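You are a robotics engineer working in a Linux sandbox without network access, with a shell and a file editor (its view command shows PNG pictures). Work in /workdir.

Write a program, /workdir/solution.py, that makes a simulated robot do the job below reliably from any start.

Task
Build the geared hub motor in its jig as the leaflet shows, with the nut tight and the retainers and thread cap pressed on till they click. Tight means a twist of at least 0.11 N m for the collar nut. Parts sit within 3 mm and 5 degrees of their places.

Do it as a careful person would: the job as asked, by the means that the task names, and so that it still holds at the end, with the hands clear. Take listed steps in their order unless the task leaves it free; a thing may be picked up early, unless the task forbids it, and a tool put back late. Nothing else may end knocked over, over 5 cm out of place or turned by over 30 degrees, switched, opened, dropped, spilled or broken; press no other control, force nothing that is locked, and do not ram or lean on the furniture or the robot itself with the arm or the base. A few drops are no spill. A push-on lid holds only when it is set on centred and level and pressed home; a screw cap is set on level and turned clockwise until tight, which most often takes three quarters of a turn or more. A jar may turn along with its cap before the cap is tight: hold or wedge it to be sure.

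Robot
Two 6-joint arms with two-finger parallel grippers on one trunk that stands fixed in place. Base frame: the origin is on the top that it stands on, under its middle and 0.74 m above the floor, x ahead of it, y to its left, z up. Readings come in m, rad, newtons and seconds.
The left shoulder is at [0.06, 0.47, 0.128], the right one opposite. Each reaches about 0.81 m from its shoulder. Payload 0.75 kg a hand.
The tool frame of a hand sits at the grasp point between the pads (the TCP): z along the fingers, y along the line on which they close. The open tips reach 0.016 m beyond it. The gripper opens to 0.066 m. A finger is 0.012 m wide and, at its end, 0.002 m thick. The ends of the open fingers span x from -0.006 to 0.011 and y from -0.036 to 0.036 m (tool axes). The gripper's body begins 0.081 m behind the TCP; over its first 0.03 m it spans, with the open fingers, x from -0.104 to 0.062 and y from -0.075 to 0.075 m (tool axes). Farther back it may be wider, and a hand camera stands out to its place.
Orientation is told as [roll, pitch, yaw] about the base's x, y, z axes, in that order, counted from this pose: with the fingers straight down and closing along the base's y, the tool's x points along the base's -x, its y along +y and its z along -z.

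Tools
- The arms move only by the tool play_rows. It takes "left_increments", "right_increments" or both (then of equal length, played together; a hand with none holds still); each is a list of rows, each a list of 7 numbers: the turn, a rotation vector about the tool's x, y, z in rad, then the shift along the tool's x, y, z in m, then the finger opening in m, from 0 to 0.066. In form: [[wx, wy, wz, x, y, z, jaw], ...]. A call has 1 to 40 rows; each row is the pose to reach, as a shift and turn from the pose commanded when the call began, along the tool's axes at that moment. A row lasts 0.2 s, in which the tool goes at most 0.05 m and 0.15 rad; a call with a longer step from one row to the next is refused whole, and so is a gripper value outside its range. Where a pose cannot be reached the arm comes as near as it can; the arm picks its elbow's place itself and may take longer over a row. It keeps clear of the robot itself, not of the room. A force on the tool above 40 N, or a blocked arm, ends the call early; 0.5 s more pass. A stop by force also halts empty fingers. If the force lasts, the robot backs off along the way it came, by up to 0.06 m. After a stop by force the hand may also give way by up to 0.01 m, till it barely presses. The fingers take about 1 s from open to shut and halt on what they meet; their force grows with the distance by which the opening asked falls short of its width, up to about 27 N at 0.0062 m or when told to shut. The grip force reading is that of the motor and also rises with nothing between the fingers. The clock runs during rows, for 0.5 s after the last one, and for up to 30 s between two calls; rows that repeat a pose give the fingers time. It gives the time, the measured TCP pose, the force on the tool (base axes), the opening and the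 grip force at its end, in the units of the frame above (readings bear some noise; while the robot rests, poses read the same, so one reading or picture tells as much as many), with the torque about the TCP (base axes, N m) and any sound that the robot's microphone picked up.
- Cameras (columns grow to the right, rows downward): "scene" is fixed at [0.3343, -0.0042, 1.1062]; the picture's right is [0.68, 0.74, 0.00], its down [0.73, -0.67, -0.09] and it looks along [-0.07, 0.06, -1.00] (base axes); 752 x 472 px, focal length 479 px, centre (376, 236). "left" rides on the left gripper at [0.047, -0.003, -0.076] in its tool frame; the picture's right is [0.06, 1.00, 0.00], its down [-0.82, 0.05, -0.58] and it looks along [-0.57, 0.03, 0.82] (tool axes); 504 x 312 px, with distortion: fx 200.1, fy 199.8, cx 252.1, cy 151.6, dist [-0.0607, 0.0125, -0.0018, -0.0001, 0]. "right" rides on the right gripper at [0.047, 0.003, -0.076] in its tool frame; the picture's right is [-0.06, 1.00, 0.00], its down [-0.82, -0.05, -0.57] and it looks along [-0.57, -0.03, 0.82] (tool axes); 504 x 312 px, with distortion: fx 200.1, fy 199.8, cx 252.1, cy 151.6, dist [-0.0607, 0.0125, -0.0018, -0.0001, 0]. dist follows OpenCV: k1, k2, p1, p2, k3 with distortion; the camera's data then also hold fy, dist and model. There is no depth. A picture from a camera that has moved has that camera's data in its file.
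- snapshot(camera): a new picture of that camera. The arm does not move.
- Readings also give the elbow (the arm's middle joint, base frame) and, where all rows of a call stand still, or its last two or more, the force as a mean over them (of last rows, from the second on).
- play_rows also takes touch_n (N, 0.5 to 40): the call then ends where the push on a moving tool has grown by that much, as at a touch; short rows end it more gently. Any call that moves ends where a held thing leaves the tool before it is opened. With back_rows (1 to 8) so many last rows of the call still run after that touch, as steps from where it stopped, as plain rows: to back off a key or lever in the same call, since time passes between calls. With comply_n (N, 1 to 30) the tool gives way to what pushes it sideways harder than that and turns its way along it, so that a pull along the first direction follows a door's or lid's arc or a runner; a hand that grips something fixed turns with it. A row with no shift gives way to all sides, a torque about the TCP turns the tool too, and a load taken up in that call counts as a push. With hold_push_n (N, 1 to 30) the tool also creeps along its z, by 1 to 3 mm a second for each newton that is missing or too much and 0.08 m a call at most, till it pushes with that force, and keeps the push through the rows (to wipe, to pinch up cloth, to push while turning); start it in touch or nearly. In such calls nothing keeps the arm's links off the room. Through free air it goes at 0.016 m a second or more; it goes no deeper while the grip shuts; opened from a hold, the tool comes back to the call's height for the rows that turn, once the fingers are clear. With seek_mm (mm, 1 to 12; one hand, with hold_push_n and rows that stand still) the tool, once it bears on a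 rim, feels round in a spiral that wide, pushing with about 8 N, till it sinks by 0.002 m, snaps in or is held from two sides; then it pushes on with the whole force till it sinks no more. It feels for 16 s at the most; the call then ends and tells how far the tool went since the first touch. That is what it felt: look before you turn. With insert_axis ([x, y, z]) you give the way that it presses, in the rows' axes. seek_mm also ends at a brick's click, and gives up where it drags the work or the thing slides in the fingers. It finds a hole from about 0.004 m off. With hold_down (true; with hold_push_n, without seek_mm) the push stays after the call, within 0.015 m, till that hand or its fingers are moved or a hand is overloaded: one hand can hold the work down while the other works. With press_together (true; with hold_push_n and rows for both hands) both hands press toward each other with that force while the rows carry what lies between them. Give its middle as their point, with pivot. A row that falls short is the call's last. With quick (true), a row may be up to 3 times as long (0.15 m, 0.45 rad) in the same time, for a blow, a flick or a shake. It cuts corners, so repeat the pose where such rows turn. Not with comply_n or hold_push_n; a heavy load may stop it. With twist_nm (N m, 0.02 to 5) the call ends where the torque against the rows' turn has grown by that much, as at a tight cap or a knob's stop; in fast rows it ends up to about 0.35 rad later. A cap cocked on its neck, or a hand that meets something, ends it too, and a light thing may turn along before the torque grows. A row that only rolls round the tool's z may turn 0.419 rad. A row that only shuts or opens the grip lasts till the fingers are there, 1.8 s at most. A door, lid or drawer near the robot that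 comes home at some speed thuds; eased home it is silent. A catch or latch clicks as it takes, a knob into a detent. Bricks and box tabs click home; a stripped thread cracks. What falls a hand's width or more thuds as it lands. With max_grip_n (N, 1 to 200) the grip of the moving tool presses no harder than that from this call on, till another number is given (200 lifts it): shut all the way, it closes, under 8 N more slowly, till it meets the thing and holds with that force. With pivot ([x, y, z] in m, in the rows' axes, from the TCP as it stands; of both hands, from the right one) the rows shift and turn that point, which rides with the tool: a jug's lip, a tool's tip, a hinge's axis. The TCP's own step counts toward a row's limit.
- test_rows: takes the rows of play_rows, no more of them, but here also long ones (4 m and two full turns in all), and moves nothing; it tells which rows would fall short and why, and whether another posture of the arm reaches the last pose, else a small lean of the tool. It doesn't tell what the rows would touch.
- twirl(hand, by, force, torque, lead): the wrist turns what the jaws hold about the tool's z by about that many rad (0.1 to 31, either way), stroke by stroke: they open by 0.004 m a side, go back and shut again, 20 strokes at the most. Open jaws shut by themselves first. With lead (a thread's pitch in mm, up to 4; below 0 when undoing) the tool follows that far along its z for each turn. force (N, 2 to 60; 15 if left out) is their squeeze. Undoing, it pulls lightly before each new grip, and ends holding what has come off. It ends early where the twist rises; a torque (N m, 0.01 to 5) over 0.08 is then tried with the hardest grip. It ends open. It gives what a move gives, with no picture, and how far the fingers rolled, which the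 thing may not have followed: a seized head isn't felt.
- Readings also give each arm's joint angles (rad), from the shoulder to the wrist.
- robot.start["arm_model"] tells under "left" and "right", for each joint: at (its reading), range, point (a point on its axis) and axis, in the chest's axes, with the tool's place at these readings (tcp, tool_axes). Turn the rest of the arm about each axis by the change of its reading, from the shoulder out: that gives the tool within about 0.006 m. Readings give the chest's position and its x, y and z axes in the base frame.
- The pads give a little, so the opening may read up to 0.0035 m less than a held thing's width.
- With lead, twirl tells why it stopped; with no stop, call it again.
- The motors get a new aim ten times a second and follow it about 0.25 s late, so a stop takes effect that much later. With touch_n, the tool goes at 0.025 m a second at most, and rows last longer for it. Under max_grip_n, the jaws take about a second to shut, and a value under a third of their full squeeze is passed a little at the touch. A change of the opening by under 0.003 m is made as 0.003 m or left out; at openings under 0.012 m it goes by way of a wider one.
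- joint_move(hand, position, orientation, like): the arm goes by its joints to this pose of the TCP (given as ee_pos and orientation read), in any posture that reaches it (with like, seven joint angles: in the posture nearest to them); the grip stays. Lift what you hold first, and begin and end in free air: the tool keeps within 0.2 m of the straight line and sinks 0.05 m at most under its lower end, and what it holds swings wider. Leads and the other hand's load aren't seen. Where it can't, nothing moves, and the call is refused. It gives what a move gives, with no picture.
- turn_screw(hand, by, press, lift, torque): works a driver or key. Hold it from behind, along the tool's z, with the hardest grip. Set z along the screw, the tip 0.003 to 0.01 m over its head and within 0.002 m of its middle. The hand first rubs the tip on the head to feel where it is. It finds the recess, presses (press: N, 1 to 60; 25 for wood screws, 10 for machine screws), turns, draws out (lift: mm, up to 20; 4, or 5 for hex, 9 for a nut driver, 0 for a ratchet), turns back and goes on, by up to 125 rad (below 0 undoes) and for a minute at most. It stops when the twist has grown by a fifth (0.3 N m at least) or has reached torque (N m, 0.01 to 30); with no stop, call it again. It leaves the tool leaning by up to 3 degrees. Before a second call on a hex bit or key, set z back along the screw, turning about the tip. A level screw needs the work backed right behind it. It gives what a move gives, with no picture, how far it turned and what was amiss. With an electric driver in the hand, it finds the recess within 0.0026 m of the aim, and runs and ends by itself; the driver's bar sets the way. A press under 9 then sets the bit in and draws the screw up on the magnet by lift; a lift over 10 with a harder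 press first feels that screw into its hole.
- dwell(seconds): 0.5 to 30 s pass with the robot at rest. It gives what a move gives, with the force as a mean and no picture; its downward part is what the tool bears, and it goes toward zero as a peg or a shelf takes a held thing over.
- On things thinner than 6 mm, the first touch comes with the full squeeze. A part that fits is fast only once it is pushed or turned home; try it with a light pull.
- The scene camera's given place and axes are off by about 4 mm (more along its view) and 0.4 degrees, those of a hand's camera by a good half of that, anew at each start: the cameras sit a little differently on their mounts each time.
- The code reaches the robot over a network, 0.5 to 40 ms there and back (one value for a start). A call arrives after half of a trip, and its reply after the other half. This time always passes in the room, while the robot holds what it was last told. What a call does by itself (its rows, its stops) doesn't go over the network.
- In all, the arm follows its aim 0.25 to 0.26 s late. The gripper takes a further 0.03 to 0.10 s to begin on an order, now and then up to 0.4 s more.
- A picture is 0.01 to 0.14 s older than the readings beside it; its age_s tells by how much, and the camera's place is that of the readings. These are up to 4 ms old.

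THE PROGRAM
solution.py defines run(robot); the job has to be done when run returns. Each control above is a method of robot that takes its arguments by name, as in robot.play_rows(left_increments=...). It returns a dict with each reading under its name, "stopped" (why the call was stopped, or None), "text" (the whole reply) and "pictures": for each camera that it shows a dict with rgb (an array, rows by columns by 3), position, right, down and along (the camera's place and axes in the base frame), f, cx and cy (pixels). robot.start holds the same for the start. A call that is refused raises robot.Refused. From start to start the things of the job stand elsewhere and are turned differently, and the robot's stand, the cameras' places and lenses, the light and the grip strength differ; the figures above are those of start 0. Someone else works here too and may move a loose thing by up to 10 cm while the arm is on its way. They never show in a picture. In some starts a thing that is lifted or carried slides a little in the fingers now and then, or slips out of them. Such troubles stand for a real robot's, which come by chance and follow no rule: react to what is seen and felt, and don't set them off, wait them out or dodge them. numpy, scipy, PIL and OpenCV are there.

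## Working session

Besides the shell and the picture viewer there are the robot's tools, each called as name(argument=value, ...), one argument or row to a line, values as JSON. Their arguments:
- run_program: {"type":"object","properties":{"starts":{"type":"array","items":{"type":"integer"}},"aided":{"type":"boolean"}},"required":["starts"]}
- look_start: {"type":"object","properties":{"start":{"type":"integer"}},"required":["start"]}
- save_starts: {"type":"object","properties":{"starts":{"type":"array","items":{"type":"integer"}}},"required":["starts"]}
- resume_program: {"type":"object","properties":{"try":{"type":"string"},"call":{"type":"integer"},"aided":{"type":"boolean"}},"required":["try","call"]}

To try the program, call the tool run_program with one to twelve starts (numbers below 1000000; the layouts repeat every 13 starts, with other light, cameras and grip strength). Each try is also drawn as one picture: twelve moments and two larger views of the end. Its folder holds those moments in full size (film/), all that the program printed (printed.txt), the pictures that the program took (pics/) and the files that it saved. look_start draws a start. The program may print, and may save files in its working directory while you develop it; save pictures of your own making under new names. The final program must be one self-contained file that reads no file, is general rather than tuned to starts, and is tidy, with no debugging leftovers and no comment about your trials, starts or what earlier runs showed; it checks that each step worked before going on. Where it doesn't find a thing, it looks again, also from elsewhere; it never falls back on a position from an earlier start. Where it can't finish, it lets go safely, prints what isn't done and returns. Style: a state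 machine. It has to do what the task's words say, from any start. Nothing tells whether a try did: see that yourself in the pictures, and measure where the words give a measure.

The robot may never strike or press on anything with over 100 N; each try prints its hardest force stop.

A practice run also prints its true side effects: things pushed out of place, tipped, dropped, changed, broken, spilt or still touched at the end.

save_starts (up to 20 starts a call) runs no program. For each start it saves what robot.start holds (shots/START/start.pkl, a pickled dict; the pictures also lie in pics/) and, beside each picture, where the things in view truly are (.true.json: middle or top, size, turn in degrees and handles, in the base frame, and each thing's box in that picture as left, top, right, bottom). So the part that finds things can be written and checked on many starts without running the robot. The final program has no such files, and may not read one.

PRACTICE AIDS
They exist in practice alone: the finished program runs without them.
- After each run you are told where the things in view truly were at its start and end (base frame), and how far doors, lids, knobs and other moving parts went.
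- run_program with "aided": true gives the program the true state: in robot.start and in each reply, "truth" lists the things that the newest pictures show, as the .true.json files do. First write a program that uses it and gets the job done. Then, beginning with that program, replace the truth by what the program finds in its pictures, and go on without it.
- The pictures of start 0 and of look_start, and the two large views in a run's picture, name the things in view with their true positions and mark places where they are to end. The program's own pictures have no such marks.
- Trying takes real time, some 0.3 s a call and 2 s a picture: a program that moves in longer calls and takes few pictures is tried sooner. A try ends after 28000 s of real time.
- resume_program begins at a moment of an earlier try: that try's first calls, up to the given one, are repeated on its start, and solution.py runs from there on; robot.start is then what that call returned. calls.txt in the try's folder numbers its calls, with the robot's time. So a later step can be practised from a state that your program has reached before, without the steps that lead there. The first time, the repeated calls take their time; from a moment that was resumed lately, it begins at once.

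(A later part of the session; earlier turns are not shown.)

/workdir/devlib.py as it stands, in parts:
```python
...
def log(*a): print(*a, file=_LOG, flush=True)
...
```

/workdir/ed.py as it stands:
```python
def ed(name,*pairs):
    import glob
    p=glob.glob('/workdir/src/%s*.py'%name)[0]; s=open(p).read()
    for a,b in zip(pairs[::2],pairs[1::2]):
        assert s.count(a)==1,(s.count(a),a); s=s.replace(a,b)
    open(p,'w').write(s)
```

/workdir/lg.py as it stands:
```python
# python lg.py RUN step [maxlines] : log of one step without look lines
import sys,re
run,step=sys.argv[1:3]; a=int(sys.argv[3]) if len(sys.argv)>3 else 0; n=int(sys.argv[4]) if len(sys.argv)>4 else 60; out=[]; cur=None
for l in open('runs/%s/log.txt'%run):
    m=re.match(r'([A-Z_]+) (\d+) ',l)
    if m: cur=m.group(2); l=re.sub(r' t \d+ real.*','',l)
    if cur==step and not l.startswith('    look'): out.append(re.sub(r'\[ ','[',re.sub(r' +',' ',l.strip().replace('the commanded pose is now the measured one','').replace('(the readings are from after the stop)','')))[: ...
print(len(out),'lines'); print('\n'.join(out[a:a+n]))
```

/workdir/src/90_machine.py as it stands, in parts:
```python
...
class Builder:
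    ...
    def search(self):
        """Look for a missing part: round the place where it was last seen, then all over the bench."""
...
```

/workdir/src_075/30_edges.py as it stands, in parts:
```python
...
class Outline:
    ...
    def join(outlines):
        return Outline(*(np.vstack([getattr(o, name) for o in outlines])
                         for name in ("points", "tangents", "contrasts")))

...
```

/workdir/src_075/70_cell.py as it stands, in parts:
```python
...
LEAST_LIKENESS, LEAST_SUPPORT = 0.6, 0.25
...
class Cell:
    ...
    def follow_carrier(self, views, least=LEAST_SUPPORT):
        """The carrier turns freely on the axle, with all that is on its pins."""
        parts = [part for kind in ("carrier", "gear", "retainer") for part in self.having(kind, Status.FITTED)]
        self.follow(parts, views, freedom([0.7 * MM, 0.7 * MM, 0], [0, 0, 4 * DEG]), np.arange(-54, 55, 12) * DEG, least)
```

```bash
cd /workdir && cat > t98.py <<'E'
import glob,re,sys
for f in sorted(glob.glob('runs/0[5-9]*/log.txt')):
    st=None; out=[]
    for l in open(f):
        m=re.match(r'([A-Z_]+) (\d+) (.*) call',l)
        if m: st,cur,kind=m.groups()
        elif st=='ALIGN' and 'fit carrier' in l and int(cur)>3:
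            m=re.search(r's([\d.]+) at .* d \[(.*?)\] \[(.*?)\]',l)
            out.append('%s:%s/%s'%(cur,m.group(1),m.group(3).split()[2]))
    if out: print(f[5:-8],' '.join(out[::2]))
E
python t98.py; python lg.py 075_start90 5 | grep -v '^      ' | head -120
```

```text
279 lines
CHOOSE 5 gear call 256
plan right to carrier m3.7 at [181. -337. 0.] lean 30 twist -153 -> 2
REACH 5 gear call 256
fit gear s0.67 at [180.9 -337.2 0. ] d [0.1 0.1 0. ] [0. 0. 0.] tilt 0.0 ERR [0.2 0.1 0. ] tilt 0
GRASP 5 gear call 259
260 tip [0.4 1.2 19.1] F [0.6 1. 2.5] T -0.07 w 47.0
261 tip [-0.2 0.2 4.8] F [0.5 -0.6 2.1] T -0.02 w 47.0
262 tip [-0.4 -0.5 4.3] F [0.7 0.5 3.6] T 0.00 w 33.9
fit gear s0.86 at [180.8 -337.1 0. ] d [-0.1 0.1 0. ] [0. 0. 0.] tilt 0.0 ERR [0.1 0.2 0. ] tilt 0
264 tip [0.1 -0.3 44. ] F [-0.7 0. -2. ] T 0.06 w 33.9
CARRY 5 gear call 264
fit gear s0.86 at [180.8 -337. 39.9] d [-0.1 -0.3 -0.1] [-0.3 0.1 -0. ] tilt 0.2 ERR [0.1 0.4 -0.1] tilt 0
fit gear s0.18 at [181.1 -336.4 30.3] d [0.1 0.4 0.3] [6. -1.3 0.1] tilt 6.3 ERR [0.3 0.4 -9.7] tilt 0
ALIGN 5 gear call 268
fit gear s0.83 at [162.1 8.8 103.3] d [0. 0.1 -0.1] [-0.1 -0. 0. ] tilt 1.0 ERR [-0.1 0.1 0.3] tilt 1
fit gear s0.14 at [161.9 8. 98.9] d [-0.1 -0.6 -0.5] [-3.4 0.4 0.1] tilt 3.9 ERR [-0.3 -0.3 -4.1] tilt 1
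270 part [0.5 0.4 95.7] tilt 0.1 F [-0.3 0.9 0.5] T 0.01 w 33.9
271 part [0.8 0.5 94.6] tilt 0.1 F [0.6 -2.4 -0.3] T 0.00 w 33.9
272 part [0.3 -0.3 94.9] tilt 0.2 F [0.5 -0.2 0.9] T 0.01 w 33.9
INSERT 5 gear call 272
273 part [-0.8 -0.4 93.5] tilt 0.2 F [-0.8 -1.8 0.8] T 0.01 w 33.9
274 part [-0.5 0.4 91.4] tilt 0.2 F [0.2 0. 1.9] T -0.03 w 33.9
275 part [-0.6 0.2 91.2] tilt 0.1 F [-0.7 -4. 8.2] T 0.00 w 33.9
276 part [-0.4 0.2 91. ] tilt 0.1 F [0.3 -3.5 5.3] T -0.01 w 33.9
277 part [0.2 -0.1 99.1] tilt 0.1 F [0.2 0.6 -3.2] T 0.02 w 33.9
ALIGN 5 gear call 277
fit gear s0.80 at [162. 10.3 98.7] d [0. 0.1 -0.1] [0. 0. -0.] tilt 0.8 ERR [-0.3 -0.4 -0.3] tilt 1
fit gear s0.15 at [161.7 9.6 94.4] d [-0.1 -0.6 -0.4] [-3.6 0.5 0.1] tilt 3.9 ERR [-0.5 -0.8 -4.6] tilt 1
fit gear s0.81 at [162.1 10.8 98.5] d [0.1 0.6 -0.4] [0.3 -0.1 -0. ] tilt 0.8 ERR [-0.2 0.1 -0.5] tilt 1
fit carrier s0.53 at [166.9 42. 63. ] d [0.1 2.3 0. ] [0. -0. 4.3] tilt 0.7 ERR [-0.3 2.3 -0. ] tilt 1
fit carrier s0.37 at [167.7 40.5 63. ] d [0.9 0.8 0. ] [0. 0. 3.1] tilt 0.7 ERR [0.4 0.9 -0. ] tilt 1
279 part [0.7 -0.3 94.8] tilt 0.0 F [-0.3 -4.1 -0.6] T 0.00 w 33.9
280 part [-0.4 0. 95.6] tilt 0.2 F [-0.1 0.4 -0.1] T 0.03 w 33.9
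INSERT 5 gear call 280
281 part [-0.1 0.3 92.9] tilt 0.0 F [-0.9 -2.1 1. ] T -0.03 w 33.9
282 part [-0.4 0.3 92.5] tilt 0.1 F [-0.4 -1.1 5.1] T 0.01 w 33.9
283 part [-1.4 0.5 92.4] tilt 0.4 F [-0.3 -0.4 5.6] T 0.04 w 33.9
284 part [-1. -0.3 100.4] tilt 0.2 F [0.1 0.6 -2.2] T -0.05 w 33.9
ALIGN 5 gear call 284
fit gear s0.86 at [164.2 13.5 100.2] d [0. 0.1 -0.1] [0.2 0. -0. ] tilt 0.8 ERR [-0.1 -0.3 0.2] tilt 1
fit gear s0.14 at [164.1 12.7 95.9] d [-0.1 -0.6 -0.4] [-3.6 -0.1 0.1] tilt 3.7 ERR [-0.2 -0.6 -4.1] tilt 1
fit gear s0.87 at [164.3 13.9 100. ] d [0.1 0.6 -0.3] [0.4 -0.1 -0. ] tilt 0.8 ERR [-0. 0.1 -0. ] tilt 1
fit carrier s0.53 at [166.7 40.1 63. ] d [-0.2 -1.9 0. ] [0. 0. 3.9] tilt 0.7 ERR [-0.6 0.4 -0. ] tilt 1
fit carrier s0.51 at [166.6 40.1 63. ] d [-0.3 -1.9 0. ] [0. -0. 0.7] tilt 0.7 ERR [-0.6 0.4 -0. ] tilt 1
286 part [-0.7 2.1 94.6] tilt 0.2 F [-0.9 -2.6 -1.3] T -0.05 w 33.9
287 part [0.1 -0. 94.9] tilt 0.3 F [-1.1 -3.8 -1.4] T -0.02 w 33.9
288 part [-0.2 0.9 95.1] tilt 0.2 F [-1. -1.3 0.1] T 0.04 w 33.9
INSERT 5 gear call 288
289 part [0.1 1.2 92.9] tilt 0.1 F [0.8 2.4 0.4] T 0.01 w 33.9
290 part [-0.9 1.6 92.6] tilt 0.4 F [1.1 1.8 5.4] T 0.08 w 33.9
291 part [-0.8 1.7 92.5] tilt 0.3 F [-0.4 -3.3 0.6] T -0.03 w 33.9
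292 part [-0.4 1.3 92.2] tilt 0.2 F [-0.4 0.8 5.1] T -0.01 w 33.9
293 part [-0.3 0.8 100.6] tilt 0.2 F [-0.2 0.1 -3.4] T -0.06 w 33.9
ALIGN 5 gear call 293
fit gear s0.84 at [167. 11. 100.7] d [0. 0.1 -0. ] [0. -0. -0.] tilt 0.7 ERR [-0.2 0.2 0.7] tilt 1
fit gear s0.18 at [166.9 11.5 93. ] d [0. 0.6 0.2] [4.3 -0.1 -0.1] tilt 4.3 ERR [-0.4 0.3 -7. ] tilt 1
fit gear s0.84 at [167. 11.4 100.5] d [0. 0.5 -0.2] [0.2 0. -0. ] tilt 0.8 ERR [-0.2 0.6 0.5] tilt 1
fit carrier s0.55 at [166.7 39.6 63. ] d [0. -0.5 0. ] [0. 0. 0.4] tilt 0.7 ERR [-0.6 -0.1 -0. ] tilt 1
fit carrier s0.49 at [166.8 39.6 63. ] d [0.1 -0.5 0. ] [0. 0. 3.2] tilt 0.7 ERR [-0.4 -0.1 -0. ] tilt 1
295 part [0.1 -2.1 95.5] tilt 0.2 F [1.9 5. -1.3] T 0.00 w 33.9Traceback (most recent call last):
  File "/workdir/t98.py", line 9, in <module>
    out.append('%s:%s/%s'%(cur,m.group(1),m.group(3).split()[2]))
                               ^^^^^^^
AttributeError: 'NoneType' object has no attribute 'group'
```

```bash
cd /workdir && sed -i "s/m=re.search(r's(\[\\\\d.\]+) at .\* d/m=re.search(r's(-?[\\\\d.]+) at .* d/" t98.py && python t98.py
```

```text
Traceback (most recent call last):
  File "/workdir/t98.py", line 9, in <module>
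    out.append('%s:%s/%s'%(cur,m.group(1),m.group(3).split()[2]))
                               ^^^^^^^
AttributeError: 'NoneType' object has no attribute 'group'
```

```bash
cd /workdir && cat > t98.py <<'E'
import glob,re,sys
for f in sorted(glob.glob('runs/0[5-9]*/log.txt')):
    st=None; out=[]
    for l in open(f):
        m=re.match(r'([A-Z_]+) (\d+) (.*) call',l)
        if m: st,cur,kind=m.groups()
        elif st=='ALIGN' and 'fit carrier' in l and int(cur)>3:
            m=re.search(r' s(-?[\d.]+) at .*? d +\[(.*?)\] +\[(.*?)\]',l)
            if not m: print(repr(l)); continue
            out.append('%s:%s/%s/%s'%(cur,m.group(1),','.join(m.group(2).split()[:2]),m.group(3).split()[2]))
    if out: print(f[5:-8],' '.join(out[::2]))
E
python t98.py | cut -c1-420
```

```text
'    fit carrier s0.63 n168 at [167.9  39.6  63. ] d [ 0.1 -0.6  0. ] [0.  0.  0.1] tilt 0.0 ERR [ 0.2 -0.8  0. ] tilt 0\n'
'    fit carrier s0.65 n168 at [167.9  39.6  63. ] d [ 0.1 -0.6  0. ] [ 0.   0.  -5.8] tilt 0.0 ERR [ 0.3 -0.8  0. ] tilt 0\n'
'    fit carrier s0.61 n176 at [168.1  39.7  63. ] d [0.2 0.1 0. ] [0. 0. 0.] tilt 0.0 ERR [ 0.4 -0.6  0. ] tilt 0\n'
'    fit carrier s0.61 n174 at [168.1  39.7  63. ] d [0.2 0.1 0. ] [ 0.   0.  -5.9] tilt 0.0 ERR [ 0.4 -0.7  0. ] tilt 0\n'
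'    fit carrier s0.62 n169 at [168.   39.6  63. ] d [-0.  -0.1  0. ] [0. 0. 2.] tilt 0.0 ERR [ 0.4 -0.8  0. ] tilt 0\n'
'    fit carrier s0.62 n168 at [168.1  39.6  63. ] d [ 0.  -0.2  0. ] [ 0.   0.  -3.9] tilt 0.0 ERR [ 0.4 -0.8  0. ] tilt 0\n'
'    fit carrier s0.59 n310 at [167.1  39.5  63. ] d [-0.8  0.5  0. ] [-0.  -0.   1.9] tilt 0.5 ERR [-0.4  0.  -0. ] tilt 0\n'
'    fit carrier s0.58 n310 at [167.2  39.5  63. ] d [-0.7  0.6  0. ] [ 0.   0.  -4.2] tilt 0.5 ERR [-0.4  0.  -0. ] tilt 0\n'
'    fit carrier s0.56 n285 at [167.1  39.6  63. ] d [-0.1  0.1  0. ] [-0.  -0.   0.2] tilt 0.5 ERR [-0.5  0.1 -0. ] tilt 0\n'
'    fit carrier s0.57 n285 at [167.   39.6  63. ] d [-0.1  0.1  0. ] [ 0.   0.  -5.7] tilt 0.5 ERR [-0.5  0.1 -0. ] tilt 0\n'
'    fit carrier s0.44 n108 at [176.3  40.1  63. ] d [-0.1  0.2  0. ] [ 0.  -0.  -3.3] tilt 0.1 ERR [-0.   0.5 -0. ] tilt 0\n'
'    fit carrier s0.44 n109 at [176.3  40.1  63. ] d [-0.1  0.2  0. ] [ 0.  -0.   2.5] tilt 0.1 ERR [-0.   0.5 -0. ] tilt 0\n'
'    fit carrier s0.67 n236 at [168.6  -7.5  63. ] d [-0.5  1.   0. ] [-0.   0.   0.8] tilt 1.1 ERR [ 0.3 -0.  -0. ] tilt 0\n'
'    fit carrier s0.66 n237 at [168.7  -7.5  63. ] d [-0.5  1.   0. ] [ 0.   0.2 -5.3] tilt 1.1 ERR [ 0.4 -0.  -0. ] tilt 0\n'
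'    fit carrier s0.58 n258 at [168.6  -7.7  63. ] d [-0.  -0.2  0. ] [-0.   0.   0.4] tilt 1.1 ERR [ 0.3 -0.3 -0. ] tilt 0\n'
'    fit carrier s0.58 n258 at [168.6  -7.7  63. ] d [-0.  -0.2  0. ] [ 0.  -0.  -5.5] tilt 1.1 ERR [ 0.3 -0.3 -0. ] tilt 0\n'
'    fit carrier s0.58 n258 at [168.4  -7.4  63. ] d [-0.2  0.3  0. ] [ 0.  -0.   0.4] tilt 1.1 ERR [ 0.1 -0.  -0. ] tilt 0\n'
'    fit carrier s0.57 n257 at [168.4  -7.4  63. ] d [-0.2  0.3  0. ] [ 0.   0.  -5.5] tilt 1.1 ERR [ 0.1  0.  -0. ] tilt 0\n'
'    fit carrier s0.47 n285 at [168.6  -7.2  63. ] d [0.2 0.3 0. ] [-0.   0.  -0.8] tilt 1.1 ERR [ 0.3  0.3 -0. ] tilt 0\n'
'    fit carrier s0.48 n291 at [169.2  -7.2  63. ] d [0.8 0.3 0. ] [0.  0.  3.9] tilt 1.1 ERR [ 0.9  0.2 -0. ] tilt 0\n'
'    fit carrier s0.48 n317 at [169.5  -6.9  63. ] d [1.1 0.5 0. ] [-0.  0. -1.] tilt 1.1 ERR [ 1.2  0.5 -0. ] tilt 0\n'
'    fit carrier s0.49 n317 at [169.4  -6.9  63. ] d [1.  0.5 0. ] [0. 0. 5.] tilt 1.1 ERR [ 1.2  0.5 -0. ] tilt 0\n'
'    fit carrier s0.49 n324 at [168.5  -7.4  63. ] d [ 0.1 -0.   0. ] [-0.   0.   0.3] tilt 1.1 ERR [ 0.3 -0.  -0. ] tilt 0\n'
'    fit carrier s0.50 n325 at [168.5  -7.5  63. ] d [ 0.1 -0.   0. ] [ 0.   0.2 -5.8] tilt 1.1 ERR [ 0.3 -0.  -0. ] tilt 0\n'
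'    fit carrier s0.49 n342 at [168.9  -7.5  63. ] d [ 0.5 -0.1  0. ] [-0.   0.  -0.7] tilt 1.1 ERR [ 0.6  0.9 -0. ] tilt 0\n'
'    fit carrier s0.50 n342 at [168.9  -7.5  63. ] d [ 0.4 -0.1  0. ] [0.  0.  5.3] tilt 1.1 ERR [ 0.6  0.9 -0. ] tilt 0\n'
'    fit carrier s0.70 n247 at [168.7  -7.8  63. ] d [-0.1  0.2  0. ] [ 0.  -0.   0.1] tilt 1.2 ERR [ 0.3  0.6 -0. ] tilt 0\n'
'    fit carrier s0.70 n247 at [168.7  -7.8  63. ] d [-0.1  0.2  0. ] [ 0.   0.2 -5.9] tilt 1.2 ERR [ 0.4  0.6 -0. ] tilt 0\n'
'    fit carrier s0.67 n322 at [171.  -7.  63.] d [-0.3  0.5  0. ] [-0.  -0.   0.4] tilt 0.3 ERR [-0.2  0.4  0. ] tilt 0\n'
'    fit carrier s0.67 n322 at [171.  -7.  63.] d [-0.3  0.5  0. ] [-0.  -0.  -5.6] tilt 0.3 ERR [-0.2  0.3  0. ] tilt 0\n'
'    fit carrier s0.69 n307 at [171.1  -6.8  63. ] d [0.1 0.3 0. ] [ 0.  -0.   0.1] tilt 0.3 ERR [-0.  -0.4  0. ] tilt 0\n'
'    fit carrier s0.68 n308 at [171.1  -6.8  63. ] d [0.1 0.2 0. ] [-0.  -0.  -5.9] tilt 0.3 ERR [-0.  -0.4  0. ] tilt 0\n'
'    fit carrier s0.70 n305 at [166.5  39.   63. ] d [-0.3 -0.3  0. ] [-0.  -0.   2.2] tilt 1.0 ERR [ 0.5 -0.2 -0. ] tilt 0\n'
'    fit carrier s0.71 n305 at [166.5  39.   63. ] d [-0.4 -0.2  0. ] [ 0.  -0.  -3.8] tilt 1.0 ERR [ 0.5 -0.1 -0. ] tilt 0\n'
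'    fit carrier s0.68 n270 at [177.1  36.3  63. ] d [0.4 0.1 0. ] [-0.  -0.   1.9] tilt 0.3 ERR [ 0.5 -0.2  0. ] tilt 0\n'
'    fit carrier s0.68 n270 at [177.1  36.3  63. ] d [0.4 0.1 0. ] [ 0. -0. -4.] tilt 0.3 ERR [ 0.6 -0.1  0. ] tilt 0\n'
'    fit carrier s0.72 n202 at [172.1  -6.4  63. ] d [0.4 1.1 0. ] [ 0.  -0.  -1.2] tilt 0.5 ERR [ 1.  0. -0.] tilt 0\n'
'    fit carrier s0.72 n202 at [172.1  -6.5  63. ] d [0.4 1.1 0. ] [0.  0.  4.7] tilt 0.5 ERR [ 1.  0. -0.] tilt 0\n'
'    fit carrier s0.71 n210 at [172.2  -6.3  63. ] d [0.1 0.1 0. ] [ 0.  -0.  -0.2] tilt 0.5 ERR [ 1.1  0.2 -0. ] tilt 0\n'
'    fit carrier s0.70 n210 at [172.2  -6.3  63. ] d [0.1 0.1 0. ] [-0.   0.   5.8] tilt 0.5 ERR [ 1.1  0.1 -0. ] tilt 0\n'
'    fit carrier s0.72 n227 at [172.1  -6.2  63. ] d [-0.1  0.   0. ] [-0.   0.   0.7] tilt 0.5 ERR [ 0.9  0.2 -0. ] tilt 0\n'
'    fit carrier s0.71 n227 at [172.1  -6.3  63. ] d [-0.1  0.   0. ] [-0.   0.1 -5.3] tilt 0.5 ERR [ 0.9  0.2 -0. ] tilt 0\n'
'    fit carrier s0.69 n223 at [171.3  -6.   63. ] d [-0.8  0.2  0. ] [0.  0.  1.7] tilt 0.5 ERR [ 0.1  0.4 -0. ] tilt 0\n'
'    fit carrier s0.69 n225 at [172.2  -6.2  63. ] d [0.1 0.  0. ] [-0.   0.1 -6. ] tilt 0.5 ERR [ 1.   0.2 -0. ] tilt 0\n'
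'    fit carrier s0.64 n242 at [171.8  -6.2  63. ] d [ 0.5 -0.1  0. ] [ 0. -0. -1.] tilt 0.5 ERR [ 0.6  0.3 -0. ] tilt 0\n'
'    fit carrier s0.65 n242 at [171.9  -6.2  63. ] d [ 0.6 -0.1  0. ] [ 0.  -0.   4.7] tilt 0.5 ERR [ 0.7  0.3 -0. ] tilt 0\n'
'    fit carrier s0.69 n314 at [171.6  -5.9  63. ] d [-0.1  0.5  0. ] [0.  0.  0.2] tilt 0.2 ERR [-0.6  0.7 -0. ] tilt 0\n'
'    fit carrier s0.68 n314 at [171.6  -5.9  63. ] d [-0.1  0.5  0. ] [-0.  -0.  -5.8] tilt 0.2 ERR [-0.6  0.7 -0. ] tilt 0\n'
'    fit carrier s0.69 n311 at [171.5  -6.3  63. ] d [-0.  -0.4  0. ] [0.  0.  0.6] tilt 0.2 ERR [-0.6  0.3 -0. ] tilt 0\n'
'    fit carrier s0.69 n311 at [171.5  -6.3  63. ] d [-0.1 -0.4  0. ] [ 0.   0.  -5.4] tilt 0.2 ERR [-0.6  0.3 -0. ] tilt 0\n'
'    fit carrier s0.70 n308 at [171.3  -6.4  63. ] d [-0.3 -0.1  0. ] [-0.  -0.   0.3] tilt 0.2 ERR [ 0.1  0.2 -0. ] tilt 0\n'
'    fit carrier s0.70 n308 at [171.3  -6.4  63. ] d [-0.3 -0.1  0. ] [-0.  -0.  -5.7] tilt 0.2 ERR [ 0.1  0.2 -0. ] tilt 0\n'
'    fit carrier s0.66 n250 at [171.2  -6.5  63. ] d [-0.1 -0.1  0. ] [-0. -0. -0.] tilt 0.2 ERR [-0.   0.1 -0. ] tilt 0\n'
'    fit carrier s0.65 n251 at [171.2  -6.5  63. ] d [-0.1 -0.1  0. ] [-0.  -0.   5.9] tilt 0.2 ERR [ 0.   0.1 -0. ] tilt 0\n'
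075_start90 5:0.53/0.1,2.3/4.3 5:0.53/-0.2,-1.9/3.9 5:0.55/0.,-0.5/0.4 5:0.64/-0.,-0.5/3.3 5:0.59/-0.3,-0.5/3.4 5:0.59/-0.2,0.3/-0.3 5:0.50/0.2,2.1/2.4 5:0.62/-0.3,-1.7/-1.7 5:0.53/0.1,0.5/-1.3 5:0.53/0.6,1.2/3.2 5:0.50/-0.7,-1.5/-0.9 5:0.63/0.,0.2/-0.1
075_start91 4:0.54/0.2,-0.2/-0.3 4:0.56/0.1,0.5/-1.5 4:0.62/-0.1,-0.5/1. 8:0.70/-0.4,0.2/0.4
075_start92 9:0.77/-0.2,0.5/-0.4 9:0.77/-0.,0.2/0.
075_start95 8:0.71/-0.6,0.4/0.4
075_start98 8:0.67/0.,0.1/0.8
```

```bash
cd /workdir && python - <<'E'
from ed import ed
ed('70','LEAST_LIKENESS, LEAST_SUPPORT = 0.6, 0.25','LEAST_LIKENESS, LEAST_SUPPORT, SURE_SUPPORT = 0.6, 0.25, 0.65')
ed('90','self.cell.follow_carrier([view], 0.5)','self.cell.follow_carrier([view], SURE_SUPPORT)')
E
cat src/50_arm.py
```

```text
# ---------------------------------------------------------------- moving an arm

OPEN = 0.066
FRICTION_BAND = np.array([2.4, 3.4, 7.3, 2.4, 3.3, 3.0]) * 1e-3     # rad
BAND_GROWTH = np.array([0, 1.6, 0, 0, 0, 0]) * 1e-3                 # rad per N m
OWN_SAG = np.array([0, 2.5, 2.4, 6.9, 4.7, 0]) * 1e-3               # rad per N m of the arm's own weight
JOINT_GIVE = np.array([0, 3.7, 3.4, 17.5, 6.0, 30]) * 1e-3          # rad per N m of a load
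REST_NOISE = np.r_[[0.5 * MM] * 3, [3e-3] * 3]
WORK_MIDDLE = np.array([0.3, 0, 0.2])
MOST_TORQUE = 10.2
HEAVY_JOINTS = np.array([0, 1, 1, 0, 0, 0])
ROW_SHIFT, ROW_TURN = 0.035, 0.11
GENTLE_STRIDE = 2.2 * MM
ARM_SPAN = 0.606
WRIST = np.array([0, 0, -0.2])
SAFE_GAP = 9 * MM
FOOT_GAP = 0.016
FOOT_PROBES = np.array([[2, 39, -13, 93], [2, -39, -13, 93], [-2, 33, -86, 123], [-2, -33, -86, 123]]) * MM
BENCH_FRONT = 0.33
NO_LOAD = np.zeros((0, 4))


class Setback(Exception):
    """A step did not work as planned."""


def strides(a, b, shift, twist):
    """How many steps of a given shift and turn lie between two poses."""
    step = b.minus(a)
    return max(np.linalg.norm(step[:3]) / shift, np.linalg.norm(step[3:]) / twist)


def way_length(a, b):
    """About how far the hand's parts move between two stances."""
    return np.linalg.norm((b - a) * [0.5, 1, 1, 0.15, 0.15, 0.15]) + 0.15 * abs((b - a)[[0, 3]].sum())


def find_way(start, end, allowed, leans):
    """Stances from start to end with only allowed ones between them, or None. Two trees grow if no simple way is free."""

    def free(a, b):
        knots = np.linspace(a, b, int(way_length(a, b) / 0.012) + 3)[1:]
        return all(allowed(knot) for knot in knots[np.argsort(np.arange(len(knots))[::-1] % 5, kind="stable")])

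    def branch(tree, index):
        return [] if index < 0 else [tree[index][0], *branch(tree, tree[index][1])]

    def grow(tree, target, limit):
        index = int(np.argmin([way_length(node, target) for node, _ in tree]))
        base = tree[index][0]
        count = int(way_length(base, target) / 0.04) + 1
        for n in range(1, min(count, limit) + 1):
            node = base + (target - base) * n / count
            if not free(tree[index][0], node):
                return index, False
            tree.append((node, index))
            index = len(tree) - 1
        return index, count <= limit

    def shortened(way):
        skip = next(n for n in range(len(way) - 1, 0, -1) if n == 1 or free(way[0], way[n]))
        return [way[0], *(shortened(way[skip:]) if skip < len(way) - 1 else way[-1:])]

    if free(start, end):
        return [start, end]
    for lift in np.arange(0, 0.09, 0.02):
        top = max(start[2], end[2]) + lift
        way = [start, *(np.r_[stance[:2], top, stance[3:]] for stance in (start, end) if stance[2] < top), end]
        if all(map(free, way, way[1:])):
            return shortened(way)
    chance = np.random.default_rng(0)
    low, high = np.minimum(start, end), np.maximum(start, end)
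    trees = [(start, -1)], [(end, -1)]
    for attempt in range(600):
        spread = min(0.3 + attempt / 100, 2)
        target = chance.uniform(np.r_[low[:5] - spread * np.array([0.3, 0.15, 0, 0.5, 0]), min(low[5], *leans)],
                                np.r_[high[:5] + spread * np.array([0.3, 0.05, 0.12, 0.5, 0]), max(high[5], *leans)])
        side = attempt % 2
        tips = {side: grow(trees[side], target, 4)[0]}
        tips[1 - side], met = grow(trees[1 - side], trees[side][tips[side]][0], 99)
        if met:
            return shortened(shortened(branch(trees[1], tips[1])[::-1] + branch(trees[0], tips[0])[1:])[::-1])
    return None


class Slack:
    """How far the joints rest from their aims. To sag and friction a Kalman filter adds a shift of all aims and each joint's lag."""

    def __init__(self, model):
        self.model, self.weight = model, 0.0
        self.state, self.doubt = np.zeros(12), np.eye(12) * 1.5e-3 ** 2
        self.restart(3e-3)

    def restart(self, spread):
        """The commanded pose is known anew, to within a spread."""
        self.state[:6] = self.doubt[:6] = self.doubt[:, :6] = 0
        self.doubt[:6, :6] = np.eye(6) * spread ** 2

    def mix(self, q):
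        return np.c_[np.linalg.inv(self.model.jacobian(q, WORK_MIDDLE)), np.eye(6)]

    def lead(self, q, side=0, pushes=0):
        """The aim's lead over joints that have moved to some side and bear the torques of a push."""
        own, load = self.model.weight_torques(q), self.model.load_torques(q, self.weight) + pushes
        band = FRICTION_BAND + BAND_GROWTH * np.abs(own + 0.7 * load)
        return self.mix(q) @ self.state - OWN_SAG * own - JOINT_GIVE * load + side * band

    def learn(self, q, lead, side):
        self.doubt += np.diag(np.r_[[0.05e-3] * 6, [0.4e-3] * 6] ** 2)
        moved = np.flatnonzero(side)
        if len(moved):
            mix, surprise = self.mix(q)[moved], (lead - self.lead(q, side))[moved]
            scatter = np.linalg.inv(self.model.jacobian(q))[moved] * REST_NOISE
            spread = mix @ self.doubt @ mix.T + scatter @ scatter.T + np.eye(len(moved)) * 0.6e-3 ** 2
            oddness = surprise @ np.linalg.solve(spread, surprise) / (6 + 2 * len(moved))
            gain = self.doubt @ mix.T @ np.linalg.inv(spread) / max(oddness, 1)
            self.state += gain @ surprise
            self.doubt -= gain @ mix @ self.doubt


class Arm:
    """One arm with its gripper and camera. Goals are true poses of the hand."""

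    def __init__(self, robot, hand):
        self.robot, self.hand = robot, hand
        self.sounds = []
        self.model = ArmModel(robot.start, hand)
        self.shoulder = self.model.points[1]
        self.note(robot.start)
        self.model.mount = self.read.inverse() @ View(robot.start["pictures"][hand]).read
        self.model.fingers = self.model.mount.inverse()
        self.slack, self.side = Slack(self.model), np.zeros(6)
        self.aim = self.q + self.slack.lead(self.q)
        self.jaw = OPEN
        self.load = NO_LOAD
        self.bench_colour = None

    def note(self, reply):
        self.reply = {key: value for key, value in reply.items() if key != "pictures"}
        angles = reply[self.hand + "_orientation"]
        self.read = Pose(reply[self.hand + "_ee_pos"], Rotation.from_euler("xyz", angles).as_matrix() @ FINGERS_DOWN)
        self.q = self.model.solve(self.read, np.array(reply[self.hand + "_joint angles"])[JOINTS])[0]
        self.width = reply[self.hand + "_gripper_width"]
        self.force, self.torque = (np.array(reply[self.hand + name]) for name in ("_ft_force", "_wrist_torque"))
        if reply.get("heard"):
            self.sounds.append(str(reply["heard"]))

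    @property
    def pose(self):
        return self.model.true_hand(self.q)

    def bearing(self, point):
        return np.arctan2(point[1] - self.shoulder[1], point[0] - self.shoulder[0])

    def joints_for(self, goal, near=None):
        return self.model.solve(goal, self.q if near is None else near, self.model.true_hand)[0]

    def spans(self, goal, slack=1.0):
        return 0.16 < np.linalg.norm(goal.apply(WRIST) - self.shoulder) < ARM_SPAN - slack * 0.011

    def burden(self, q, weight):
        """The torque that the shoulder has to lift."""
        return (self.model.weight_torques(q) + self.model.load_torques(q, weight))[1]

    def posture(self, goal, posts, slack=1.0, weight=0.0):
        """Rough joint angles for a pose, if they keep some slack to the arm's limits and its links off the posts."""
        if not self.spans(goal, slack):
            return None
        q, elbow, wrist = self.model.rough_joints(goal)
        low, high = self.model.limits.T
        if (q < low + slack * 0.08).any() or (q > high - slack * 0.08).any() or q[4] < 0.2 + slack * 0.2 or abs(q[3]) > 2:
            return None
        if weight and self.burden(q, weight) > MOST_TORQUE - slack * 0.4:
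            return None
        links = np.vstack([np.linspace(elbow, wrist, 9), np.linspace(self.shoulder, elbow, 9)[4:]])
        return q if gaps(balls(links - elbow, 0.036), Pose(elbow), posts).min() > slack * 4 * MM else None

    def foot_gap(self, pose):
        """About how much nearer to its own arm's foot the robot lets the hand come."""
        x, y, z = (pose.apply(FOOT_PROBES[:, :3]) - at_height(self.shoulder, 0)).T
        return (np.hypot(np.maximum(np.hypot(x, y) - 0.035, 0), np.maximum(z - 0.057, 0)) - FOOT_PROBES[:, 3]).min()

    def over(self, pose, by):
        """A higher pose: straight up, or back along the fingers where that keeps the hand off its own arm's foot."""
        ways = UP, pose.R[:, 2] / pose.R[2, 2]
        return max((pose.moved(way * by) for way in ways), key=lambda higher: min(self.foot_gap(higher), FOOT_GAP))

    def rows(self, aims):
        origin = self.model.forward(self.aim).inverse()
        steps = [origin @ self.model.forward(aim) for aim in aims]
        return {self.hand + "_increments": [[*turn_of(step.R).tolist(), *step.p.tolist(), float(self.jaw)] for step in steps]}

    def may_go(self, *goals):
        """Whether the robot would let the hand go through some nearby poses, even a little nearer to the arm's foot."""
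        nearer = [goal.moved(-4 * MM * heading(self.bearing(goal.p))) for goal in goals]
        aims = [q + self.slack.lead(q) for q in map(self.joints_for, nearer)]
        return "every row is in reach" in self.robot.test_rows(**self.rows(aims))["text"]

    def play(self, aims, **options):
        """Send joint aims as rows."""
        path = [self.aim]
        for aim in aims:
            count = int(strides(self.model.forward(path[-1]), self.model.forward(aim), 0.046, 0.14)) + 1
            path += list(np.linspace(path[-1], aim, count + 1)[1:])
        for first in range(1, len(path), 40):
            self.note(self.robot.play_rows(**self.rows(path[first:first + 40]), **options))
            self.aim = path[first:first + 40][-1]
            if self.reply["stopped"]:
                self.aim = self.q
                self.slack.restart(0.5e-3)
                raise Setback(f"the {self.hand} arm was stopped: {self.reply['stopped']}")
            if "out of reach" in self.reply["text"]:
                self.slack.restart(8e-3)
                self.aim = self.q + self.slack.lead(self.q)
                raise Setback(f"the {self.hand} arm fell short")

    def follow(self, path, learn=True):
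        """Run through joint angles, aiming beyond each joint's friction in the way that it goes."""
        last, side, aims = self.q, 0.5 * np.sign(self.side) * HEAVY_JOINTS, []
        for q in path:
            moving = np.abs(q - last) > 5e-4
            side, last = np.where(moving, np.sign(q - last), side), np.where(moving, q, last)
            aims.append(q + self.slack.lead(q, side))
        self.side = side
        self.play(aims)
        if learn:
            self.slack.learn(self.q, self.aim - self.q, np.trunc(side))

    def line(self, goal, stride=0.015, learn=True):
        """Go to a pose on a straight line, by a stride a row."""
        start, path = self.pose, [self.q]
        step = goal.minus(start)
        count = int(strides(start, goal, stride, ROW_TURN)) + 1
        for n in range(1, count + 1):
            path.append(self.joints_for(start.moved(step * n / count), path[-1]))
        self.follow(path[1:], learn)

    def bend(self):
        """Draw a stretched arm in. While the wrist is at the end of its range, the elbow can only go upwards."""
        if not self.spans(self.pose):
            bent = self.model.rough_joints(self.pose.moved(-0.03 * heading(self.bearing(self.pose.p))))[0]
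            path = np.linspace(self.aim, bent, 8)
            path[:, 4] = self.model.limits[4, 1]
            self.slack.restart(5e-3)
            self.play([*path, bent])

    def rise(self, by):
        self.line(raised(self.pose, by), 0.01, learn=False)

    def settle(self, goal, point=TIP, across=0.6 * MM, height=2 * MM, tries=3):
        """Bring a point of the hand to its place in the goal; the wrist takes up small misses."""
        for _ in range(tries):
            pose = self.pose
            miss = np.r_[goal.apply(point) - pose.apply(point), goal.minus(pose)[3:]]
            coarse = abs(miss[2]) > height or np.linalg.norm(miss[3:5]) > 0.9 * DEG
            if not coarse and np.linalg.norm(miss[:2]) < across:
                break
            weight = 1 / np.array([0.1 * MM, 0.1 * MM, 0.5 * MM, 0.4 * DEG, 0.4 * DEG, 1 * DEG])
            free = np.array([1, coarse, coarse, 1, 1, 1])
            J = weight[:, None] * self.model.jacobian(self.q, self.read.apply(point)) * free
            self.follow([self.q + np.linalg.solve(J.T @ J + 1e3 * np.eye(6), J.T @ (weight * miss))])

    def bear(self, goal, point=TIP, force=0.0, fix=0.0):
        """Aim at a pose, with a downward force on a point of the hand beyond what the joints' friction takes."""
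        q = self.joints_for(goal)
        pushes = force * self.model.jacobian(q, self.model.forward(q).apply(point))[2]
        self.side = np.clip((q - self.q) / 1e-3, -1, 1)
        aim = q + self.slack.lead(q, self.side, pushes) + fix
        self.play([*np.linspace(self.aim, aim, 3 + int(strides(self.pose, goal, 4 * MM, 1)))[1:], aim])

    def ease(self):
        """Stay where the hand is, without pushing."""
        self.bear(self.pose)

    def feed(self, track, point, floor, stride, most, least=0.0):
        """Take a point of the hand down a track, which gives the hand's pose for each of its heights.

        The push grows only where the hand stalls: up to most on the way, and up to least on the floor. A sound ends it.
        """
        force, fix, stalls, heard = 0.0, np.zeros(6), 0, len(self.sounds)
        for _ in range(60):
            pose = self.pose
            z, push = pose.apply(point)[2], max(self.force[2] + self.slack.weight, force - 6, 0)
            down = z < floor + 0.8 * MM
            if len(self.sounds) > heard or (down and push >= least) or (stalls > 1 and push >= most):
                break
            miss = np.r_[track(z).apply(point) - pose.apply(point), track(z).minus(pose)[3:]]
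            fix = 0.7 * fix + 0.3 * np.linalg.solve(self.model.jacobian(self.q, self.read.apply(point)), miss)
            step = min(GENTLE_STRIDE if stalls else stride, max(z - floor, 0) + 1 * MM)
            force += 3.5 * (down or stalls > 1)
            self.bear(track(z - step), point, force, fix)
            progress = z - self.pose.apply(point)[2]
            stalls = stalls + 1 if progress < max(step / 4, 0.5 * MM) else 0
            force = max(0, force - 700 * max(progress - step, 0))

    def rock(self, track, point, way, force):
        """Lean to and fro on what a point of the hand pushes on, until it gives."""
        z = self.pose.apply(point)[2]
        for side in (1, -1) * 3:
            self.bear(track(z - GENTLE_STRIDE).moved(side * way), point, force)
            if z - self.pose.apply(point)[2] > 1 * MM:
                break

    def spin(self, by):
        """Turn the hand clockwise, as seen from above, by its last joint alone."""
        step = -np.sign(self.model.jacobian(self.q)[5, 5]) * np.eye(6)[5]
        self.play(self.aim + np.outer(np.linspace(0, by, int(abs(by) / 0.13) + 2)[1:], step))

    def stance(self, pose):
        """A pose as the fingertips' bearing, distance and height, and the hand's twist, roll and lean."""
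        tip = pose.apply(TIP)
        azimuth, roll, pitch = Rotation.from_matrix(pose.R @ FINGERS_DOWN).as_euler("ZXY")
        bearing = self.bearing(tip)
        return np.array([bearing, np.linalg.norm((tip - self.shoulder)[:2]), tip[2], wrap(azimuth - bearing), roll, -pitch])

    def pose_at(self, stance):
        bearing, distance, z, twist, roll, lean = stance
        return hand_at(at_height(self.shoulder + distance * heading(bearing), z), attitude(bearing + twist, lean, roll))

    def gate(self, pose, cloud, posts):
        """The nearby pose by which a tight spot is best entered or left."""
        best, first = pose, gaps(cloud, pose, posts).min()
        if first < 1.5 * SAFE_GAP:
            ways = [UP] + [unit(heading(azimuth_of(pose) + a) + rise * UP) for a in np.arange(12) * 30 * DEG for rise in (0, 1)]
            rated = []
            for way in ways:
                rooms = np.array([gaps(cloud, pose.moved(way * far), posts).min() for far in np.linspace(0.008, 0.048, 6)])
                if rooms.min() > min(first - 1 * MM, SAFE_GAP) and rooms[-1] > first:
                    rated.append((np.minimum(rooms, 2 * SAFE_GAP) @ [1, 1, 1, 1, 1, 5], pose.moved(way * 0.048)))
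            rated.sort(key=lambda entry: -entry[0])
            best = next((gate for _, gate in rated if self.posture(gate, posts, 0.5, self.slack.weight) is not None), pose)
        return best

    def travel(self, goal, posts, pace=1.0):
        """Go to a pose by a way that keeps clear of the posts and keeps a held part upright."""
        cloud = np.vstack([solid_hand(round(max(self.width, self.jaw), 3)), self.load])

        def easy(pose):
            return self.posture(pose, posts, 0.1, self.slack.weight) is not None

        def allowed(stance):
            pose = self.pose_at(stance)
            return (pose.p[0] < farthest and (easy(pose) or way_length(start, stance) < grace)
                    and gaps(cloud, pose, posts).min() > least and self.foot_gap(pose) > closest)

        if strides(self.pose, goal, 0.008, 0.03) < 1:
            return self.line(goal)
        leaving, entrance = self.gate(self.pose, cloud, posts), self.gate(goal, cloud, posts)
        least = min(SAFE_GAP, *(gaps(cloud, pose, posts).min() - 1 * MM for pose in (leaving, entrance)))
        closest = min(FOOT_GAP, *(self.foot_gap(pose) - 1 * MM for pose in (leaving, entrance)))
        farthest = max(BENCH_FRONT, leaving.p[0], entrance.p[0]) + 0.01 if len(self.load) else np.inf
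        start, end, grace = self.stance(leaving), self.stance(entrance), 0 if easy(leaving) else 0.03
        way = find_way(start, end, allowed, start[5:] if len(self.load) else (-10 * DEG, 30 * DEG))
        if way is None:
            raise Setback(f"no free way for the {self.hand} arm")
        path = [self.q]
        for a, b in zip([self.stance(self.pose), *way], way):
            count = int(way_length(a, b) / ROW_SHIFT / pace) + 4 if way_length(a, b) > 1 * MM else 1
            for share in (1 - np.cos(np.linspace(0, np.pi, count)[1:])) / 2:
                path.append(self.joints_for(self.pose_at(a + share * (b - a)), path[-1]))
        self.follow(path[1:] + path[-1:])
        if entrance is not goal:
            self.line(goal, 0.01)

    def grip(self, jaw, force=200):
        """Shut the fingers with a force, or bring them to an opening."""
        self.jaw = jaw
        self.play([self.aim] * 2, max_grip_n=force)

    def unload(self, jaw):
        """Open the fingers; the aim loses what it allowed for the weight."""
        relief = JOINT_GIVE * self.model.load_torques(self.q, self.slack.weight)
        self.jaw, self.load, self.slack.weight = jaw, NO_LOAD, 0.0
        self.play([self.aim, self.aim + relief], max_grip_n=200)

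    def snapshot(self):
        view = View(self.robot.snapshot(camera=self.hand)["pictures"][self.hand])
        view.hand, view.width = self.hand, self.width
        view.q = self.model.solve(view.read @ self.model.mount.inverse(), self.q)[0]
        view.pose = self.model.true_camera(view.q)
        cover_fingers(view, view.pose @ self.model.fingers, self.width)
        bench = view.rgb[bench_mask(view.rgb) > 0]
        if len(bench) > 10000 or self.bench_colour is None:
            self.bench_colour = np.median(bench, 0)
        view.bench_colour = self.bench_colour
        return view
```

```bash
cd /workdir && cat src/10_geometry.py | head -70; python build.py; python -m pyflakes solution.py 2>&1 | head; grep -n -i -E "open\(|print\(|start [0-9]|trial|run [0-9]|debug|todo" solution.py; awk 'length>140' solution.py | wc -l
```

```text
"""Builds the geared hub motor in its jig.

The hand cameras first survey the bench. The stains on its top tie the views together and show how far each arm truly lies from
its readings; the parts are found by their colours and placed by their outlines. A state machine then takes the leaflet's steps:
each part is gripped, measured in the fingers, felt into its seat and checked in new pictures. Retainers and cap are pressed till
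they click, the nut is turned till the twist says that it is tight, and a part that is gone from its place is searched for.
"""

import contextlib
import copy
import enum
import functools
import itertools
from dataclasses import dataclass

import cv2
import numpy as np
from scipy.spatial.transform import Rotation

MM = 1e-3
DEG = np.pi / 180
UP = np.array([0.0, 0.0, 1.0])
HANDS = ("left", "right")
JOINTS = [0, 1, 3, 4, 5, 6]
FINGERS_DOWN = np.diag([-1.0, 1.0, -1.0])


# ---------------------------------------------------------------- geometry

def turn(vector):
    """Rotation matrix of a rotation vector."""
    return cv2.Rodrigues(np.asarray(vector, float).reshape(3, 1))[0]


def turn_of(matrix):
    """Rotation vector of a rotation matrix."""
    return Rotation.from_matrix(matrix).as_rotvec()


def unit(vector):
    return vector / np.linalg.norm(vector, axis=-1, keepdims=True)


def wrap(angle, period=2 * np.pi):
    return (angle + period / 2) % period - period / 2


def angle_about(axis, a, b):
    """The turn about an axis that takes direction a towards direction b."""
    return np.arctan2(np.linalg.det([axis, a, b]), a @ b - (axis @ a) * (axis @ b))


def heading(angle):
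    return np.array([np.cos(angle), np.sin(angle), 0.0])


def at_height(point, z):
    return np.array([point[0], point[1], z])


def attitude(azimuth, lean=0.0, roll=0.0):
    """Tool axes with the camera facing azimuth; a positive lean tips the fingers that way."""
    return turn(UP * azimuth) @ turn([roll, 0, 0]) @ turn([0, -lean, 0]) @ FINGERS_DOWN


def azimuth_of(pose):
    return np.arctan2(pose.R[1, 1], pose.R[0, 1]) - np.pi / 2


def yaw_of(pose):
2547 lines
python3.13: No module named pyflakes
510:                trial = guess.moved(freedom @ (amounts + step))
511:                return np.concatenate([((view.pixels(trial.apply(points)) - found) * normals).sum(1)
2539:                print(f"While clearing the hands away, {trouble}.")
2541:            print(f"Stopped: {self.trouble}. Not fitted: {', '.join(step.kind for step in STEPS[self.done:])}.")
2543:            print("The hub motor is built.")
2
```

```bash
cd /workdir && cp -r src src_076 && cp solution.py v/final_076.py && md5sum solution.py && awk 'length>140 {print FILENAME": "FNR": "length}' solution.py; df -h /workdir | tail -1; free -m | head -2
```

```text
7810e58c572c297cb0aeed028938104f  solution.py
solution.py: 650: 144
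solution.py: 707: 142
/dev/vda        252G   15G   67G  18% /
               total        used        free      shared  buff/cache   available
Mem:            3984         343        3673          13         183        3640
```

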